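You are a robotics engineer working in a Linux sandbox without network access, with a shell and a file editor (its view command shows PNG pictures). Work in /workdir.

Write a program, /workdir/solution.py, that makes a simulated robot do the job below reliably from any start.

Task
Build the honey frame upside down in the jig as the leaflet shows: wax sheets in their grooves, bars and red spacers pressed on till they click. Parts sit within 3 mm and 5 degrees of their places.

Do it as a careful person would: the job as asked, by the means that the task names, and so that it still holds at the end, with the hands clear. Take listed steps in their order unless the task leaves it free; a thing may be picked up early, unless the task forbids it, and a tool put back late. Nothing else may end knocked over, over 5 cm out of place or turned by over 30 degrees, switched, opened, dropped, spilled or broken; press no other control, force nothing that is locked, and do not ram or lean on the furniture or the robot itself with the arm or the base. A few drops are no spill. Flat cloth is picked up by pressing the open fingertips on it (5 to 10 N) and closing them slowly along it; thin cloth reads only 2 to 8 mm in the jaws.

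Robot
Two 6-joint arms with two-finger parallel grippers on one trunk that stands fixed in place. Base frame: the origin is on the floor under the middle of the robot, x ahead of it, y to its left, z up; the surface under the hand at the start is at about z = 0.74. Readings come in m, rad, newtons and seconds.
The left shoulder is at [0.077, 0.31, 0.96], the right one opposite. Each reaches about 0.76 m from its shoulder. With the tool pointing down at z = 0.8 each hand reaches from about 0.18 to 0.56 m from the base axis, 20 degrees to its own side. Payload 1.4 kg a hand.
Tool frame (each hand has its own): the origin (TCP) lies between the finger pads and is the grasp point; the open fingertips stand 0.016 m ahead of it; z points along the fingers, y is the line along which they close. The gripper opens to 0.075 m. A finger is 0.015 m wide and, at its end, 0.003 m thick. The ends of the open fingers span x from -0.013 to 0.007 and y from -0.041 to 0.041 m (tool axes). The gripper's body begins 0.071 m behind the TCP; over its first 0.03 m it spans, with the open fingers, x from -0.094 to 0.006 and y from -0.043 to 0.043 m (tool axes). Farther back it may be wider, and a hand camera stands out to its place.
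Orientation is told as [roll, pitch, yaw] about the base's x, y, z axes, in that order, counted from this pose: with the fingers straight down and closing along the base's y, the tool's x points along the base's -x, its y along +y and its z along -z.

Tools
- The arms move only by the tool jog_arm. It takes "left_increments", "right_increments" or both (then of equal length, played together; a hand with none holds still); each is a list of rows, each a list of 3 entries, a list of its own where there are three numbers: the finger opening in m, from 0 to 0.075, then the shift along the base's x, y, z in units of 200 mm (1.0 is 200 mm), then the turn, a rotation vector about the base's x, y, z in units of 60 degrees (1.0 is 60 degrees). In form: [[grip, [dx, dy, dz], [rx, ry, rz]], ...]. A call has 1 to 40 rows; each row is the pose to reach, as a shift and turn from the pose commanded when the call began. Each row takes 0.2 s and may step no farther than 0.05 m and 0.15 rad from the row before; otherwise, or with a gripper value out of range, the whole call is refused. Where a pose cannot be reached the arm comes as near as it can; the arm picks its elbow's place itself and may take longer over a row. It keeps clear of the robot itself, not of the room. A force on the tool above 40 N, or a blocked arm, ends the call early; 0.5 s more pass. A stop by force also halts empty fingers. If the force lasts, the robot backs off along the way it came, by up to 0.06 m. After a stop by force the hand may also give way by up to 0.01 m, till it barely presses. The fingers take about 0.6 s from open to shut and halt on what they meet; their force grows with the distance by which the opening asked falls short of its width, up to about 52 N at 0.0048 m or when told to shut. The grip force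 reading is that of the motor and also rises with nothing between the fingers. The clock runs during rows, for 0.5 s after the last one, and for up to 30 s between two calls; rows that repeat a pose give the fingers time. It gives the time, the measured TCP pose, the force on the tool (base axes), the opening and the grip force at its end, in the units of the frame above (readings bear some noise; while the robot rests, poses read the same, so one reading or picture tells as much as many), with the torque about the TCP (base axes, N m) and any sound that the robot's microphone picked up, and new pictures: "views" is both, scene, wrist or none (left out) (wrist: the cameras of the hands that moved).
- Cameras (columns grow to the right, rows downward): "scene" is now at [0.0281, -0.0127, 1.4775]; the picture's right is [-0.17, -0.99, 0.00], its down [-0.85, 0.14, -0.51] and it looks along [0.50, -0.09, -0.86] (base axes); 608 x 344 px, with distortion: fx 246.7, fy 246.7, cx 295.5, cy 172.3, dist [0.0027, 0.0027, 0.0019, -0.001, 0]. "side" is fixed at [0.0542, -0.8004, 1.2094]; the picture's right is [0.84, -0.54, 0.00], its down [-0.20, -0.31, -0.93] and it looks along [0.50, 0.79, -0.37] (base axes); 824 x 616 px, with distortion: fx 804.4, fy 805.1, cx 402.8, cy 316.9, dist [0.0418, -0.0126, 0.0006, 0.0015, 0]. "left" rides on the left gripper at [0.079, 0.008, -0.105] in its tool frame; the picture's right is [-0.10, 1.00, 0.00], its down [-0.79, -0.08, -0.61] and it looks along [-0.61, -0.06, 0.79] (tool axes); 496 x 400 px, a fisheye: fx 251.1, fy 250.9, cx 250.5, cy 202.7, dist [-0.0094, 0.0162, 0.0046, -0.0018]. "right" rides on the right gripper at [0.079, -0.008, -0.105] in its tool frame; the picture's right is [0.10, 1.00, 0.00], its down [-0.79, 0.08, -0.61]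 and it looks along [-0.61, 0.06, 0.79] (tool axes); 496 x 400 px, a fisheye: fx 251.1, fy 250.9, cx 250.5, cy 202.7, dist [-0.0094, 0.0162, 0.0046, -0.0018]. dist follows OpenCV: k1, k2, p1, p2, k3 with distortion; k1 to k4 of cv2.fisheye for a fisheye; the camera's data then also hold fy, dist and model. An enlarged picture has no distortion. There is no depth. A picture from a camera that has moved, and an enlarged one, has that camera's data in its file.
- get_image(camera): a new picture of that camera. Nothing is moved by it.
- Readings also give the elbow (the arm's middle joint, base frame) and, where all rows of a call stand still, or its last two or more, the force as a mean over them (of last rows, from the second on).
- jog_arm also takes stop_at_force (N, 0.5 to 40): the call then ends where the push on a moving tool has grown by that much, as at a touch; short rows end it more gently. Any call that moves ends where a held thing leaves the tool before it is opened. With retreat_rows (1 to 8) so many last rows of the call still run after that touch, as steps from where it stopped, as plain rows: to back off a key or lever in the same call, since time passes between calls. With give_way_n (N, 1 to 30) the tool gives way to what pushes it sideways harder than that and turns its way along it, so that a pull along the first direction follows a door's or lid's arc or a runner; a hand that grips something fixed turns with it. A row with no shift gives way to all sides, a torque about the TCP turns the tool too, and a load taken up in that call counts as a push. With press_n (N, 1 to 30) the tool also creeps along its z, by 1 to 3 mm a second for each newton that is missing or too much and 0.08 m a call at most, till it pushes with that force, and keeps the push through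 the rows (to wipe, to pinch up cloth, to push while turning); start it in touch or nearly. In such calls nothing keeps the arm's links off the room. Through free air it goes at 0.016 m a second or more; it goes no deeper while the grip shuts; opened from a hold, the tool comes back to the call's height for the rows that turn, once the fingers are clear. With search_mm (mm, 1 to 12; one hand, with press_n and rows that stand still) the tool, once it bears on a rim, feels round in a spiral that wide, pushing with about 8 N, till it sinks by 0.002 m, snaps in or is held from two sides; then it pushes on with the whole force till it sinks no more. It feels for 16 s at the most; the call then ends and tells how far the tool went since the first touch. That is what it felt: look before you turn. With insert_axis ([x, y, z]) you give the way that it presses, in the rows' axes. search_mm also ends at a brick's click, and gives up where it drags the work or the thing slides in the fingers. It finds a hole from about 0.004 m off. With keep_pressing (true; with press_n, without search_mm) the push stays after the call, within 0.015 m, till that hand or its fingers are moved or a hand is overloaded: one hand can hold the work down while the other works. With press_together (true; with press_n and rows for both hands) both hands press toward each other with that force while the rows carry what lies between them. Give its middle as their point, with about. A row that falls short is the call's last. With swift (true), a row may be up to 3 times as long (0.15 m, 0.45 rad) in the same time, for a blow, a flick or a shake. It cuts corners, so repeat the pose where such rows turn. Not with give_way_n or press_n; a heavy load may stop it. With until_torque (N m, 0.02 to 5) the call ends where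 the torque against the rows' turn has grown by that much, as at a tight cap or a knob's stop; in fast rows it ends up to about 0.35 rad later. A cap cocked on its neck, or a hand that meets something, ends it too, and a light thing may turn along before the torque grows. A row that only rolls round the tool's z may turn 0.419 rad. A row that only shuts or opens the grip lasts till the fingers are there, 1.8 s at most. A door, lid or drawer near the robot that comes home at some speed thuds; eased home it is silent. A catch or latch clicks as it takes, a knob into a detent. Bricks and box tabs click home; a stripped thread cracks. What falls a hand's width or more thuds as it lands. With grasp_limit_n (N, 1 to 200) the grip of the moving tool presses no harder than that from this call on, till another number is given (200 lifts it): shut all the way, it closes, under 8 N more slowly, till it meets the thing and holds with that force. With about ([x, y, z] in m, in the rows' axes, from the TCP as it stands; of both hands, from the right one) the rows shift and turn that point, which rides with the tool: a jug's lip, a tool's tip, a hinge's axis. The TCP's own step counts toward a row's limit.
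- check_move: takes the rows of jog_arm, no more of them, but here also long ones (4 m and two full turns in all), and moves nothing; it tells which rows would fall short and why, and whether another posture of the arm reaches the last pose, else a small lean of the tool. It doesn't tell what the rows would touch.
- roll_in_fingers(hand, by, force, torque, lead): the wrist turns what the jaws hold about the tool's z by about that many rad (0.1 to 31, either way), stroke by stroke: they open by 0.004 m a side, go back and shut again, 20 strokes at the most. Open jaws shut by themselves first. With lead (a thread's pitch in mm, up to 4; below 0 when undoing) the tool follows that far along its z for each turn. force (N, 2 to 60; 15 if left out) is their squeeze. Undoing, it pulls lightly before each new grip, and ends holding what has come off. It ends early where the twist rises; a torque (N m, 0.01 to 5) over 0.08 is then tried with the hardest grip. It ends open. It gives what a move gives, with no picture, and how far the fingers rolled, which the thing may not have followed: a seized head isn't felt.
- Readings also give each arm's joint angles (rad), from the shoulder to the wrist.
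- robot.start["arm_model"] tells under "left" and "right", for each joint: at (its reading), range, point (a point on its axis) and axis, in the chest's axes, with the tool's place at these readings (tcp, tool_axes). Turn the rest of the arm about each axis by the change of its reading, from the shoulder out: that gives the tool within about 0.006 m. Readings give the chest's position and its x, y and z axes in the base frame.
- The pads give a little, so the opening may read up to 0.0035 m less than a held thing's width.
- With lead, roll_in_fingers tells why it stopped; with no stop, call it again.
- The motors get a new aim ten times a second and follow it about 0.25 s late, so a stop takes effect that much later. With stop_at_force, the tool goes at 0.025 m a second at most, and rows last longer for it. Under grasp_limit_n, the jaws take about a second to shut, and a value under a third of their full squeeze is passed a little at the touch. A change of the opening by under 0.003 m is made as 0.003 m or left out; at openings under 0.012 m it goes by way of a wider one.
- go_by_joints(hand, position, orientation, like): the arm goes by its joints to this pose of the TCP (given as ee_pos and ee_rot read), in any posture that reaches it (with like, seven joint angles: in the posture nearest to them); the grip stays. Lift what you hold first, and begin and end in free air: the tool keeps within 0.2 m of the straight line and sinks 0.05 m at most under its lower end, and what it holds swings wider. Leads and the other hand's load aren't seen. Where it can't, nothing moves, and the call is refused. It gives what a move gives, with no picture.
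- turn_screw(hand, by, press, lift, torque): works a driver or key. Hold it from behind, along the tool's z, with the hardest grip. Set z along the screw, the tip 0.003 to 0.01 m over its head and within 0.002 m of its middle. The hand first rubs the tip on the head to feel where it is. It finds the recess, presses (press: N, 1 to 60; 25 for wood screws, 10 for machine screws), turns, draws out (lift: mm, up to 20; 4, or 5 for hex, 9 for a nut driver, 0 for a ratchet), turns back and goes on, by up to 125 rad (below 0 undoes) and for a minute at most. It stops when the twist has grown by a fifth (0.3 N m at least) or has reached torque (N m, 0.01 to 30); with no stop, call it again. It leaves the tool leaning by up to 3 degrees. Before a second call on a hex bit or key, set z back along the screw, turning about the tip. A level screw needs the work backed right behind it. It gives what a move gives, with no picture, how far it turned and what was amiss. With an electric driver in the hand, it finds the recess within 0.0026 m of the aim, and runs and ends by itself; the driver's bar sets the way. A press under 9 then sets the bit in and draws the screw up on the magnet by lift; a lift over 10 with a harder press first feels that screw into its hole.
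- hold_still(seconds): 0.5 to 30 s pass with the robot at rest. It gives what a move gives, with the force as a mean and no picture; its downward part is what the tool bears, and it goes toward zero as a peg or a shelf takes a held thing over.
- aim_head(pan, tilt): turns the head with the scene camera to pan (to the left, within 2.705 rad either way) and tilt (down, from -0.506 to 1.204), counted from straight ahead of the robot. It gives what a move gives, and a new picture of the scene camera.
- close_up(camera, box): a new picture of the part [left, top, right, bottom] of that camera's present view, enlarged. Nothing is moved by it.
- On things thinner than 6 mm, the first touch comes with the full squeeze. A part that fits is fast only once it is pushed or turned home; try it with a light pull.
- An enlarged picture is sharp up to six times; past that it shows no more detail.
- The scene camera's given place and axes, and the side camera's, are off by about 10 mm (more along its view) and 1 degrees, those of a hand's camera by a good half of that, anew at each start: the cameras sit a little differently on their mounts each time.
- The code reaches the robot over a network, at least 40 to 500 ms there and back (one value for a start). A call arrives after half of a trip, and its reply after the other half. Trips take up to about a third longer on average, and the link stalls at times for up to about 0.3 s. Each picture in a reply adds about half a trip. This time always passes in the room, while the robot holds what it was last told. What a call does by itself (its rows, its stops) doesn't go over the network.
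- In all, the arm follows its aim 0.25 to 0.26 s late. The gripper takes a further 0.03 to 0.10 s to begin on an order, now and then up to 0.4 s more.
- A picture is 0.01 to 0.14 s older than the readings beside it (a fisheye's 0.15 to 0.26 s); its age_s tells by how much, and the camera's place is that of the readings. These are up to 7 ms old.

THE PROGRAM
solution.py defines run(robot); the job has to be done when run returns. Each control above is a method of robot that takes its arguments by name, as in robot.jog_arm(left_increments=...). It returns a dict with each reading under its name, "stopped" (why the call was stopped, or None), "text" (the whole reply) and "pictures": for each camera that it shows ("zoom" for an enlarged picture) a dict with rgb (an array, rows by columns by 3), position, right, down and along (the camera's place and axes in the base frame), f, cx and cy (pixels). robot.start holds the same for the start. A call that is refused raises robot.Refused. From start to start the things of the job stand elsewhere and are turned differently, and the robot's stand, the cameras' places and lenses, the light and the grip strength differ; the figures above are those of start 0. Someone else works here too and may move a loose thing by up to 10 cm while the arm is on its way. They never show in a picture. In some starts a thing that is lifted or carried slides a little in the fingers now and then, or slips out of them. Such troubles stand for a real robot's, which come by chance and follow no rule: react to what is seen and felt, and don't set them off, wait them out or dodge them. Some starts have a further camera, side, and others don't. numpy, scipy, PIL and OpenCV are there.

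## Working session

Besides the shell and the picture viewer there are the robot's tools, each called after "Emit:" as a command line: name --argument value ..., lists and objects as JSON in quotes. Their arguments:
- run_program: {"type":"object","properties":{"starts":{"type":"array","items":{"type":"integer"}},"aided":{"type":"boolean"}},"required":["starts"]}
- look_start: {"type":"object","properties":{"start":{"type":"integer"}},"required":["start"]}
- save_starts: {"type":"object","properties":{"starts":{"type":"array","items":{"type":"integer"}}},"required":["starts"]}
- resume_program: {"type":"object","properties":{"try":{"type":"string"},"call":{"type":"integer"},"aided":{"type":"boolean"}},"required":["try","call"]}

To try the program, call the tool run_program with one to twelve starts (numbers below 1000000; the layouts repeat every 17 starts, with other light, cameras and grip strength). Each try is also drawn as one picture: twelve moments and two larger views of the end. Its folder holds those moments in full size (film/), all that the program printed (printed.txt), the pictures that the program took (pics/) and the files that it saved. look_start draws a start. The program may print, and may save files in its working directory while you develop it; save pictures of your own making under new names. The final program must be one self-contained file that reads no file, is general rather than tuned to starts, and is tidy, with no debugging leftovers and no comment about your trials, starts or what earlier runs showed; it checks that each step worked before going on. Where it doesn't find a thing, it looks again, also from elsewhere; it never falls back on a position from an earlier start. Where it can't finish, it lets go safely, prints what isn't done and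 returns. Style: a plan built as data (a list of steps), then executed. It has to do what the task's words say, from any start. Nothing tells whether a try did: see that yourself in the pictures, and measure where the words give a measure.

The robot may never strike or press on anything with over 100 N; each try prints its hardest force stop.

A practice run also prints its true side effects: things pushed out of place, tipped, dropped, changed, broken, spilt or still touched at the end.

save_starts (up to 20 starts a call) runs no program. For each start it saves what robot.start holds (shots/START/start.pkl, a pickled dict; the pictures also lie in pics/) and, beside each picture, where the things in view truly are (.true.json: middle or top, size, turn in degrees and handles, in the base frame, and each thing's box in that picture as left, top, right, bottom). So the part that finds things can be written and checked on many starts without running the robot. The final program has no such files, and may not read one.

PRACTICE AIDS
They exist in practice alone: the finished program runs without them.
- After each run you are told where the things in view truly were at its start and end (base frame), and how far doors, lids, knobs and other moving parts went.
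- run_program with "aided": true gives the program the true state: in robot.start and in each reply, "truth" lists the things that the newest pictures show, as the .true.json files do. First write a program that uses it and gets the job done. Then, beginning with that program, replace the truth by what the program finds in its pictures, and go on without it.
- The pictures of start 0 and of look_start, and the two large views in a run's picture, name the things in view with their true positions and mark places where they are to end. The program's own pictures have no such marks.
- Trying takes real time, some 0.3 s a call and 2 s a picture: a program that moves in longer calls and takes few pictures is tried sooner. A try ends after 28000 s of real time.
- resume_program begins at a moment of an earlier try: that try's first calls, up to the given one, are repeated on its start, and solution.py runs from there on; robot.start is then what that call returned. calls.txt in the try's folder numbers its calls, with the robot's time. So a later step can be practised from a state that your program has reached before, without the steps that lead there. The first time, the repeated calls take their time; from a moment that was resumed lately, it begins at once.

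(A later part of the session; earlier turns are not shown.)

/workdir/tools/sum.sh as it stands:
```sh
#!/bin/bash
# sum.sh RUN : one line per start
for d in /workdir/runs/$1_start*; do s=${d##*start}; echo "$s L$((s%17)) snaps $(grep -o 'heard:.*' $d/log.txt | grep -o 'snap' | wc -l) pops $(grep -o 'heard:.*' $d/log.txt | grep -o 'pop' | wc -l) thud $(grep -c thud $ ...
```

Emit:
run_program --starts '[34,35,36,37,38,39,40,41,42,43,44,45]' --aided true

```text
start 34: the program ran to its end; ended at 1085 s after 441 calls; force stops 0; side effects: none; picture: runs/028_start34/film.png
truly, at the start (base frame, m): grooved top bar middle [0.647, -0.208, 0.748], turned 87.0 degrees; wax foundation sheet middle [0.451, -0.385, 0.804], turned -90.0 degrees; wax foundation sheet middle [0.509, -0.385, 0.804], turned -90.0 degrees; side bar middle [0.54, 0.355, 0.816], turned -90.0 degrees; side bar middle [0.54, 0.305, 0.816], turned -90.0 degrees; side bar middle [0.54, 0.255, 0.816], turned -90.0 degrees; thin bottom bar middle [0.605, -0.03, 0.755], turned -90.0 degrees; frame spacer middle [0.467, 0.312, 0.747], turned -122.0 degrees; frame spacer middle [0.537, 0.109, 0.747], turned -24.0 degrees
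truly, at the end (base frame, m): grooved top bar middle [0.465, -0.03, 0.768], turned 90.0 degrees; wax foundation sheet middle [0.465, 0.057, 0.83], turned 90.0 degrees; wax foundation sheet middle [0.465, -0.116, 0.83], turned 90.0 degrees; side bar middle [0.465, 0.143, 0.83], turned -89.0 degrees; side bar middle [0.465, -0.03, 0.83], turned -90.0 degrees; side bar middle [0.466, -0.204, 0.83], turned -90.0 degrees; thin bottom bar middle [0.465, -0.03, 0.895], turned -90.0 degrees; frame spacer middle [0.465, 0.16, 0.768], turned 90.0 degrees; frame spacer middle [0.466, -0.221, 0.768], turned -90.0 degrees

start 35: the program ran to its end; ended at 518 s after 171 calls; force stops 0; side effects: none; picture: runs/028_start35/film.png
truly, at the start (base frame, m): grooved top bar middle [0.556, -0.136, 0.748], turned -86.0 degrees; wax foundation sheet middle [0.451, -0.435, 0.804], turned -90.0 degrees; wax foundation sheet middle [0.509, -0.435, 0.804], turned -90.0 degrees; side bar middle [0.54, 0.305, 0.816], turned -90.0 degrees; side bar middle [0.54, 0.255, 0.816], turned -90.0 degrees; side bar middle [0.54, 0.205, 0.816], turned -90.0 degrees; thin bottom bar middle [0.653, -0.107, 0.745], turned -103.0 degrees; frame spacer middle [0.62, 0.275, 0.747], turned 95.0 degrees; frame spacer middle [0.296, 0.083, 0.747], turned -70.0 degrees
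truly, at the end (base frame, m): grooved top bar middle [0.465, -0.08, 0.768], turned -90.0 degrees; wax foundation sheet middle [0.451, -0.435, 0.804], turned -90.0 degrees; wax foundation sheet middle [0.509, -0.435, 0.804], turned -90.0 degrees; side bar middle [0.54, 0.305, 0.816], turned -90.0 degrees; side bar middle [0.54, 0.255, 0.816], turned -88.0 degrees; side bar middle [0.54, 0.202, 0.816], turned -90.0 degrees; thin bottom bar middle [0.653, -0.107, 0.745], turned -103.0 degrees; frame spacer middle [0.62, 0.275, 0.747], turned 95.0 degrees; frame spacer middle [0.296, 0.083, 0.747], turned -70.0 degrees
189 setback: the hand does not get to the side bar
265 setback: the hand does not get to the side bar
322 setback: the side bar is not seen where it should be
334 setback: no clear way for the left arm
352 setback: no clear way for the left arm
468 setback: the hand does not get to the side bar
484 setback: no clear way for the left arm
518 NOT DONE: press on the right side bar
518 NOT DONE: press on the middle side bar
518 NOT DONE: press on the left side bar
518 NOT DONE: slide the left wax sheet into its grooves
518 NOT DONE: slide the right wax sheet into its grooves
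518 NOT DONE: press on the bottom bar
518 NOT DONE: press on the left spacer
518 NOT DONE: press on the right spacer

start 36: the program ran to its end; ended at 1043 s after 437 calls; force stops 0; side effects: none; picture: runs/028_start36/film.png
truly, at the start (base frame, m): grooved top bar middle [0.555, 0.039, 0.748], turned -85.0 degrees; wax foundation sheet middle [0.451, -0.335, 0.804], turned -90.0 degrees; wax foundation sheet middle [0.509, -0.335, 0.804], turned -90.0 degrees; side bar middle [0.54, 0.405, 0.816], turned -90.0 degrees; side bar middle [0.54, 0.355, 0.816], turned -90.0 degrees; side bar middle [0.54, 0.305, 0.816], turned -90.0 degrees; thin bottom bar middle [0.605, 0.02, 0.755], turned -90.0 degrees; frame spacer middle [0.388, 0.475, 0.747], turned 145.0 degrees; frame spacer middle [0.301, 0.297, 0.747], turned -119.0 degrees
truly, at the end (base frame, m): grooved top bar middle [0.465, 0.02, 0.768], turned -90.0 degrees; wax foundation sheet middle [0.465, 0.108, 0.83], turned 90.0 degrees; wax foundation sheet middle [0.466, -0.067, 0.83], turned 90.0 degrees; side bar middle [0.464, 0.194, 0.83], turned -89.0 degrees; side bar middle [0.465, 0.02, 0.83], turned -90.0 degrees; side bar middle [0.466, -0.153, 0.83], turned -90.0 degrees; thin bottom bar middle [0.465, 0.02, 0.895], turned -90.0 degrees; frame spacer middle [0.466, -0.17, 0.768], turned -91.0 degrees; frame spacer middle [0.464, 0.211, 0.768], turned -90.0 degrees

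start 37: the program ran to its end; ended at 1273 s after 576 calls; force stops 0; side effects: none; picture: runs/028_start37/film.png
truly, at the start (base frame, m): grooved top bar middle [0.557, -0.016, 0.748], turned -89.0 degrees; wax foundation sheet middle [0.451, -0.385, 0.804], turned -90.0 degrees; wax foundation sheet middle [0.509, -0.385, 0.804], turned -90.0 degrees; side bar middle [0.54, 0.355, 0.816], turned -90.0 degrees; side bar middle [0.54, 0.305, 0.816], turned -90.0 degrees; side bar middle [0.54, 0.255, 0.816], turned -90.0 degrees; thin bottom bar middle [0.606, -0.028, 0.755], turned -90.0 degrees; frame spacer middle [0.708, 0.239, 0.747], turned 55.0 degrees; frame spacer middle [0.524, 0.411, 0.747], turned -75.0 degrees
truly, at the end (base frame, m): grooved top bar middle [0.465, -0.029, 0.768], turned 90.0 degrees; wax foundation sheet middle [0.464, 0.057, 0.83], turned 90.0 degrees; wax foundation sheet middle [0.465, -0.116, 0.83], turned 90.0 degrees; side bar middle [0.465, 0.144, 0.83], turned -89.0 degrees; side bar middle [0.465, -0.029, 0.83], turned -90.0 degrees; side bar middle [0.466, -0.203, 0.83], turned -90.0 degrees; thin bottom bar middle [0.465, -0.029, 0.895], turned -90.0 degrees; frame spacer middle [0.466, -0.22, 0.768], turned 90.0 degrees; frame spacer middle [0.465, 0.161, 0.768], turned -90.0 degrees
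291 setback: the hand does not get to the side bar
312 undone: lay the top bar in the jig, groove up
398 setback: the side bar is not seen where it should be

start 38: the program ran to its end; ended at 1236 s after 584 calls; force stops 0; side effects: none; picture: runs/028_start38/film.png
truly, at the start (base frame, m): grooved top bar middle [0.528, -0.006, 0.748], turned -90.0 degrees; wax foundation sheet middle [0.451, -0.385, 0.804], turned -90.0 degrees; wax foundation sheet middle [0.509, -0.385, 0.804], turned -90.0 degrees; side bar middle [0.54, 0.355, 0.816], turned -90.0 degrees; side bar middle [0.54, 0.305, 0.816], turned -90.0 degrees; side bar middle [0.54, 0.255, 0.816], turned -90.0 degrees; thin bottom bar middle [0.607, -0.049, 0.755], turned -92.0 degrees; frame spacer middle [0.262, 0.22, 0.747], turned -15.0 degrees; frame spacer middle [0.333, 0.132, 0.747], turned -41.0 degrees
truly, at the end (base frame, m): grooved top bar middle [0.465, -0.03, 0.768], turned -90.0 degrees; wax foundation sheet middle [0.465, 0.056, 0.83], turned 90.0 degrees; wax foundation sheet middle [0.464, -0.117, 0.83], turned 90.0 degrees; side bar middle [0.465, 0.143, 0.83], turned -90.0 degrees; side bar middle [0.465, -0.03, 0.83], turned -89.0 degrees; side bar middle [0.465, -0.204, 0.83], turned -90.0 degrees; thin bottom bar middle [0.465, -0.03, 0.895], turned -90.0 degrees; frame spacer middle [0.465, 0.16, 0.768], turned 92.0 degrees; frame spacer middle [0.465, -0.221, 0.768], turned 90.0 degrees
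1016 setback: the hand does not get to the spacer
1077 setback: no clear way for the right arm

start 39: the program ran to its end; ended at 1069 s after 466 calls; force stops 0; side effects: none; picture: runs/028_start39/film.png
truly, at the start (base frame, m): grooved top bar middle [0.548, 0.095, 0.748], turned -88.0 degrees; wax foundation sheet middle [0.451, -0.285, 0.804], turned -90.0 degrees; wax foundation sheet middle [0.509, -0.285, 0.804], turned -90.0 degrees; side bar middle [0.54, 0.455, 0.816], turned -90.0 degrees; side bar middle [0.54, 0.405, 0.816], turned -90.0 degrees; side bar middle [0.54, 0.355, 0.816], turned -90.0 degrees; thin bottom bar middle [0.609, 0.058, 0.755], turned -91.0 degrees; frame spacer middle [0.449, 0.403, 0.747], turned -82.0 degrees; frame spacer middle [0.397, 0.252, 0.747], turned -130.0 degrees
truly, at the end (base frame, m): grooved top bar middle [0.465, 0.07, 0.768], turned -90.0 degrees; wax foundation sheet middle [0.465, 0.156, 0.83], turned -90.0 degrees; wax foundation sheet middle [0.465, -0.017, 0.83], turned -90.0 degrees; side bar middle [0.464, 0.243, 0.83], turned -90.0 degrees; side bar middle [0.465, 0.07, 0.83], turned 90.0 degrees; side bar middle [0.466, -0.104, 0.83], turned 90.0 degrees; thin bottom bar middle [0.465, 0.07, 0.895], turned -90.0 degrees; frame spacer middle [0.466, -0.121, 0.768], turned 88.0 degrees; frame spacer middle [0.464, 0.26, 0.768], turned 92.0 degrees
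830 setback: the spacer is not seen where it should be

start 40: the program ran to its end; ended at 2291 s after 1016 calls; force stops 0; side effects: none; picture: runs/028_start40/film.png
truly, at the start (base frame, m): grooved top bar middle [0.682, 0.026, 0.748], turned 91.0 degrees; wax foundation sheet middle [0.451, -0.385, 0.804], turned -90.0 degrees; wax foundation sheet middle [0.509, -0.385, 0.804], turned -90.0 degrees; side bar middle [0.54, 0.355, 0.816], turned -90.0 degrees; side bar middle [0.54, 0.305, 0.816], turned -90.0 degrees; side bar middle [0.54, 0.255, 0.816], turned -90.0 degrees; thin bottom bar middle [0.632, -0.049, 0.745], turned -89.0 degrees; frame spacer middle [0.577, 0.169, 0.747], turned 157.0 degrees; frame spacer middle [0.395, 0.005, 0.747], turned -5.0 degrees
truly, at the end (base frame, m): grooved top bar middle [0.457, -0.014, 0.78], turned 91.0 degrees; wax foundation sheet middle [0.518, 0.073, 0.766], turned 91.0 degrees; wax foundation sheet middle [0.52, -0.1, 0.765], turned 91.0 degrees; side bar middle [0.514, 0.161, 0.767], turned -89.0 degrees; side bar middle [0.517, -0.013, 0.767], turned -89.0 degrees; side bar middle [0.52, -0.186, 0.766], turned -89.0 degrees; thin bottom bar middle [0.581, -0.012, 0.752], turned -89.0 degrees; frame spacer middle [0.372, -0.088, 0.747], turned 121.0 degrees; frame spacer middle [0.453, 0.177, 0.781], turned -89.0 degrees
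1166 setback: the spacer does not go in
1326 setback: the spacer does not go in
1554 setback: the spacer does not go in
1708 setback: the spacer does not go in
1914 setback: the spacer does not go in
2091 setback: the spacer does not go in
2241 setback: the spacer does not go in
2291 NOT DONE: press on the right spacer

start 41: the program ran to its end; ended at 950 s after 424 calls; force stops 0; side effects: none; picture: runs/028_start41/film.png
truly, at the start (base frame, m): grooved top bar middle [0.672, 0.002, 0.748], turned 92.0 degrees; wax foundation sheet middle [0.451, -0.335, 0.804], turned -90.0 degrees; wax foundation sheet middle [0.509, -0.335, 0.804], turned -90.0 degrees; side bar middle [0.54, 0.405, 0.816], turned -90.0 degrees; side bar middle [0.54, 0.355, 0.816], turned -90.0 degrees; side bar middle [0.54, 0.305, 0.816], turned -90.0 degrees; thin bottom bar middle [0.551, -0.081, 0.745], turned -88.0 degrees; frame spacer middle [0.471, 0.344, 0.747], turned -128.0 degrees; frame spacer middle [0.503, 0.484, 0.747], turned -76.0 degrees
truly, at the end (base frame, m): grooved top bar middle [0.465, 0.02, 0.768], turned 90.0 degrees; wax foundation sheet middle [0.465, 0.106, 0.83], turned 90.0 degrees; wax foundation sheet middle [0.464, -0.068, 0.83], turned 90.0 degrees; side bar middle [0.465, 0.193, 0.83], turned -90.0 degrees; side bar middle [0.465, 0.02, 0.83], turned -91.0 degrees; side bar middle [0.465, -0.154, 0.83], turned -90.0 degrees; thin bottom bar middle [0.465, 0.02, 0.895], turned -90.0 degrees; frame spacer middle [0.464, -0.171, 0.768], turned -91.0 degrees; frame spacer middle [0.465, 0.21, 0.768], turned 91.0 degrees
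674 setback: the spacer is not seen where it should be

start 42: the program ran to its end; ended at 1406 s after 534 calls; force stops 0; side effects: none; picture: runs/028_start42/film.png
truly, at the start (base frame, m): grooved top bar middle [0.376, -0.073, 0.748], turned -91.0 degrees; wax foundation sheet middle [0.451, -0.335, 0.804], turned -90.0 degrees; wax foundation sheet middle [0.509, -0.335, 0.804], turned -90.0 degrees; side bar middle [0.54, 0.405, 0.816], turned -90.0 degrees; side bar middle [0.54, 0.355, 0.816], turned -90.0 degrees; side bar middle [0.54, 0.305, 0.816], turned -90.0 degrees; thin bottom bar middle [0.566, 0.007, 0.745], turned -97.0 degrees; frame spacer middle [0.693, 0.334, 0.747], turned -156.0 degrees; frame spacer middle [0.404, 0.313, 0.747], turned 56.0 degrees
truly, at the end (base frame, m): grooved top bar middle [0.465, 0.02, 0.768], turned -90.0 degrees; wax foundation sheet middle [0.465, 0.107, 0.83], turned 90.0 degrees; wax foundation sheet middle [0.465, -0.066, 0.83], turned 90.0 degrees; side bar middle [0.465, 0.194, 0.83], turned -89.0 degrees; side bar middle [0.465, 0.02, 0.83], turned -90.0 degrees; side bar middle [0.466, -0.153, 0.83], turned -90.0 degrees; thin bottom bar middle [0.465, 0.02, 0.895], turned -90.0 degrees; frame spacer middle [0.466, -0.17, 0.768], turned -92.0 degrees; frame spacer middle [0.465, 0.211, 0.768], turned -89.0 degrees
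1148 setback: the spacer is not seen where it should be
1205 setback: the right arm was stopped: stopped in row 32 (right hand): the held thing left the tool; the commanded pose is

start 43: the program ran to its end; ended at 1405 s after 592 calls; force stops 0; side effects: none; picture: runs/028_start43/film.png
truly, at the start (base frame, m): grooved top bar middle [0.325, 0.024, 0.748], turned 97.0 degrees; wax foundation sheet middle [0.451, -0.385, 0.804], turned -90.0 degrees; wax foundation sheet middle [0.509, -0.385, 0.804], turned -90.0 degrees; side bar middle [0.54, 0.355, 0.816], turned -90.0 degrees; side bar middle [0.54, 0.305, 0.816], turned -90.0 degrees; side bar middle [0.54, 0.255, 0.816], turned -90.0 degrees; thin bottom bar middle [0.585, -0.047, 0.752], turned -72.0 degrees; frame spacer middle [0.709, 0.253, 0.747], turned -9.0 degrees; frame spacer middle [0.59, 0.174, 0.747], turned -118.0 degrees
truly, at the end (base frame, m): grooved top bar middle [0.465, -0.03, 0.768], turned 90.0 degrees; wax foundation sheet middle [0.464, 0.058, 0.83], turned 90.0 degrees; wax foundation sheet middle [0.465, -0.116, 0.83], turned 90.0 degrees; side bar middle [0.464, 0.144, 0.83], turned 90.0 degrees; side bar middle [0.465, -0.03, 0.83], turned -90.0 degrees; side bar middle [0.466, -0.203, 0.83], turned -89.0 degrees; thin bottom bar middle [0.465, -0.03, 0.895], turned -90.0 degrees; frame spacer middle [0.466, -0.22, 0.768], turned 89.0 degrees; frame spacer middle [0.464, 0.161, 0.768], turned 91.0 degrees
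676 setback: the left arm cannot go straight there
678 setback: the left arm cannot go straight there
681 setback: the left arm cannot go straight there
708 setback: the side bar is not seen where it should be

start 44: the program ran to its end; ended at 693 s after 275 calls; force stops 0; side effects: none; picture: runs/028_start44/film.png
truly, at the start (base frame, m): grooved top bar middle [0.343, -0.098, 0.748], turned 94.0 degrees; wax foundation sheet middle [0.451, -0.435, 0.804], turned -90.0 degrees; wax foundation sheet middle [0.509, -0.435, 0.804], turned -90.0 degrees; side bar middle [0.54, 0.305, 0.816], turned -90.0 degrees; side bar middle [0.54, 0.255, 0.816], turned -90.0 degrees; side bar middle [0.54, 0.205, 0.816], turned -90.0 degrees; thin bottom bar middle [0.555, -0.092, 0.745], turned -86.0 degrees; frame spacer middle [0.581, 0.114, 0.747], turned 82.0 degrees; frame spacer middle [0.637, 0.159, 0.747], turned -156.0 degrees
truly, at the end (base frame, m): grooved top bar middle [0.463, -0.078, 0.778], turned 93.0 degrees; wax foundation sheet middle [0.451, -0.435, 0.804], turned -90.0 degrees; wax foundation sheet middle [0.509, -0.435, 0.804], turned -90.0 degrees; side bar middle [0.54, 0.305, 0.816], turned -90.0 degrees; side bar middle [0.527, -0.073, 0.767], turned -85.0 degrees; side bar middle [0.533, -0.248, 0.766], turned -87.0 degrees; thin bottom bar middle [0.555, -0.092, 0.745], turned -86.0 degrees; frame spacer middle [0.581, 0.114, 0.747], turned 82.0 degrees; frame spacer middle [0.637, 0.159, 0.747], turned -156.0 degrees
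392 setback: the side bar is not seen where it should be
490 setback: no hand can bring the side bar to its place
531 setback: no hand can bring the side bar to its place
564 setback: no hand can bring the side bar to its place
596 setback: no hand can bring the side bar to its place
628 setback: no hand can bring the side bar to its place
661 setback: no hand can bring the side bar to its place
693 NOT DONE: press on the middle side bar
693 NOT DONE: press on the left side bar
693 NOT DONE: slide the left wax sheet into its grooves
693 NOT DONE: slide the right wax sheet into its grooves
693 NOT DONE: press on the bottom bar
693 NOT DONE: press on the left spacer
693 NOT DONE: press on the right spacer

start 45: the program ran to its end; ended at 1021 s after 439 calls; force stops 0; side effects: none; picture: runs/028_start45/film.png
truly, at the start (base frame, m): grooved top bar middle [0.564, -0.143, 0.748], turned -91.0 degrees; wax foundation sheet middle [0.451, -0.485, 0.804], turned -90.0 degrees; wax foundation sheet middle [0.509, -0.485, 0.804], turned -90.0 degrees; side bar middle [0.54, 0.255, 0.816], turned -90.0 degrees; side bar middle [0.54, 0.205, 0.816], turned -90.0 degrees; side bar middle [0.54, 0.155, 0.816], turned -90.0 degrees; thin bottom bar middle [0.605, -0.13, 0.755], turned -90.0 degrees; frame spacer middle [0.372, 0.227, 0.747], turned -88.0 degrees; frame spacer middle [0.619, 0.088, 0.747], turned -113.0 degrees
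truly, at the end (base frame, m): grooved top bar middle [0.465, -0.13, 0.768], turned -90.0 degrees; wax foundation sheet middle [0.465, -0.043, 0.83], turned 90.0 degrees; wax foundation sheet middle [0.466, -0.216, 0.83], turned 90.0 degrees; side bar middle [0.464, 0.044, 0.83], turned -90.0 degrees; side bar middle [0.465, -0.13, 0.83], turned -90.0 degrees; side bar middle [0.466, -0.303, 0.83], turned -89.0 degrees; thin bottom bar middle [0.465, -0.13, 0.895], turned -90.0 degrees; frame spacer middle [0.464, 0.061, 0.768], turned -90.0 degrees; frame spacer middle [0.466, -0.32, 0.768], turned 89.0 degrees
```

```bash
cd /workdir; tools/sum.sh 028
```

```text
34 L0 snaps 6 pops 0 thud 0 done 9 setb 0 via 1 repress 1 noroute 2 leant 0 purch 6 10 10 10 26 35 4 7 7 6  1085.0 END cpu 89
35 L1 snaps 0 pops 0 thud 0 done 1 setb 7 via 4 repress 0 noroute 12 leant 0 purch 6   517.5 END cpu 174
36 L2 snaps 6 pops 0 thud 0 done 9 setb 0 via 1 repress 0 noroute 3 leant 0 purch 7 10 10 10 26 36 4 6 5 7  1043.0 END cpu 79
37 L3 snaps 6 pops 0 thud 0 done 10 setb 2 via 1 repress 1 noroute 2 leant 0 purch 7 10 6 4 10 4 25 35 3 7 6 6  1273.4 END cpu 114
38 L4 snaps 9 pops 3 thud 0 done 9 setb 2 via 0 repress 4 noroute 6 leant 0 purch 7 10 10 11 22 38 4 7 6  1236.0 END cpu 103
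39 L5 snaps 6 pops 0 thud 0 done 9 setb 1 via 2 repress 1 noroute 3 leant 0 purch 7 4 4 3 22 37 3 6 6 6  1068.8 END cpu 145
40 L6 snaps 5 pops 0 thud 1 done 8 setb 7 via 1 repress 1 noroute 3 leant 0 purch 7 10 9 3 23 37 4 7 5 5  2291.2 END cpu 362
41 L7 snaps 6 pops 0 thud 0 done 9 setb 1 via 1 repress 0 noroute 4 leant 0 purch 7 10 10 4 27 35 4 6 5 6   950.5 END cpu 85
42 L8 snaps 6 pops 0 thud 1 done 9 setb 2 via 2 repress 1 noroute 0 leant 0 purch 7 10 10 10 26 39 4 6 5 5 7 7  1405.9 END cpu 130
43 L9 snaps 6 pops 0 thud 0 done 9 setb 4 via 1 repress 0 noroute 0 leant 0 purch 7 10 10 3 4 23 37 4 5 7 6  1404.9 END cpu 120
44 L10 snaps 1 pops 0 thud 0 done 2 setb 7 via 0 repress 1 noroute 0 leant 0 purch 5 11 10   693.2 END cpu 247
45 L11 snaps 6 pops 0 thud 0 done 9 setb 0 via 1 repress 2 noroute 1 leant 0 purch 7 10 4 4 35 28 4 6 6 5  1020.9 END cpu 83
```

```bash
cd /workdir; ls; wc -l src/*.py; cat tools/L.sh tools/sum.sh; ls runs 2>/dev/null | tail -15
```

```text
dev
log.txt
pics
runs
shots
solution.py
src
start0
tools
    70 src/a_head.py
   181 src/b_shapes.py
   303 src/c_vision.py
    67 src/d_kin.py
    71 src/e_room.py
   270 src/f_arm.py
    64 src/g_find.py
   361 src/h_cell.py
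   235 src/i_hold.py
   198 src/j_work.py
   178 src/k_plan.py
  1998 total
#!/bin/bash
# L.sh run start t0 t1
awk -v a=$3 -v b=$4 '$1+0>=a && $1+0<=b' /workdir/runs/$1_start$2/log.txt | sed -E 's/\[-0\. -0\. -0\.\]//; s/ +/ /g; s/-0\. /0 /g; s/\. / /g; s/\.\]/]/g' | cut -c1-${5:-190}
#!/bin/bash
# sum.sh RUN : one line per start
for d in /workdir/runs/$1_start*; do s=${d##*start}; echo "$s L$((s%17)) snaps $(grep -o 'heard:.*' $d/log.txt | grep -o 'snap' | wc -l) pops $(grep -o 'heard:.*' $d/log.txt | grep -o 'pop' | wc -l) thud $(grep -c thud $d/log.txt) done $(grep -c 'PRINT done' $d/log.txt) setb $(grep -c 'PRINT setback' $d/log.txt) via $(grep -c '##### .* via' $d/log.txt) repress $(grep -c '### press' $d/log.txt) noroute $(grep -c 'route.*None' $d/log.txt) leant $(grep -c 'leant' $d/log.txt) purch $(grep 'lift done' $d/log.txt | grep -o 'purchase [-0-9.]*' | cut -d' ' -f2 | cut -d. -f1 | tr '\n' ' ') $(tail -1 $d/log.txt | sed 's/ \+/ /g')"; done
027_start23
027_start28
027_start30
028_start34
028_start35
028_start36
028_start37
028_start38
028_start39
028_start40
028_start41
028_start42
028_start43
028_start44
028_start45
```

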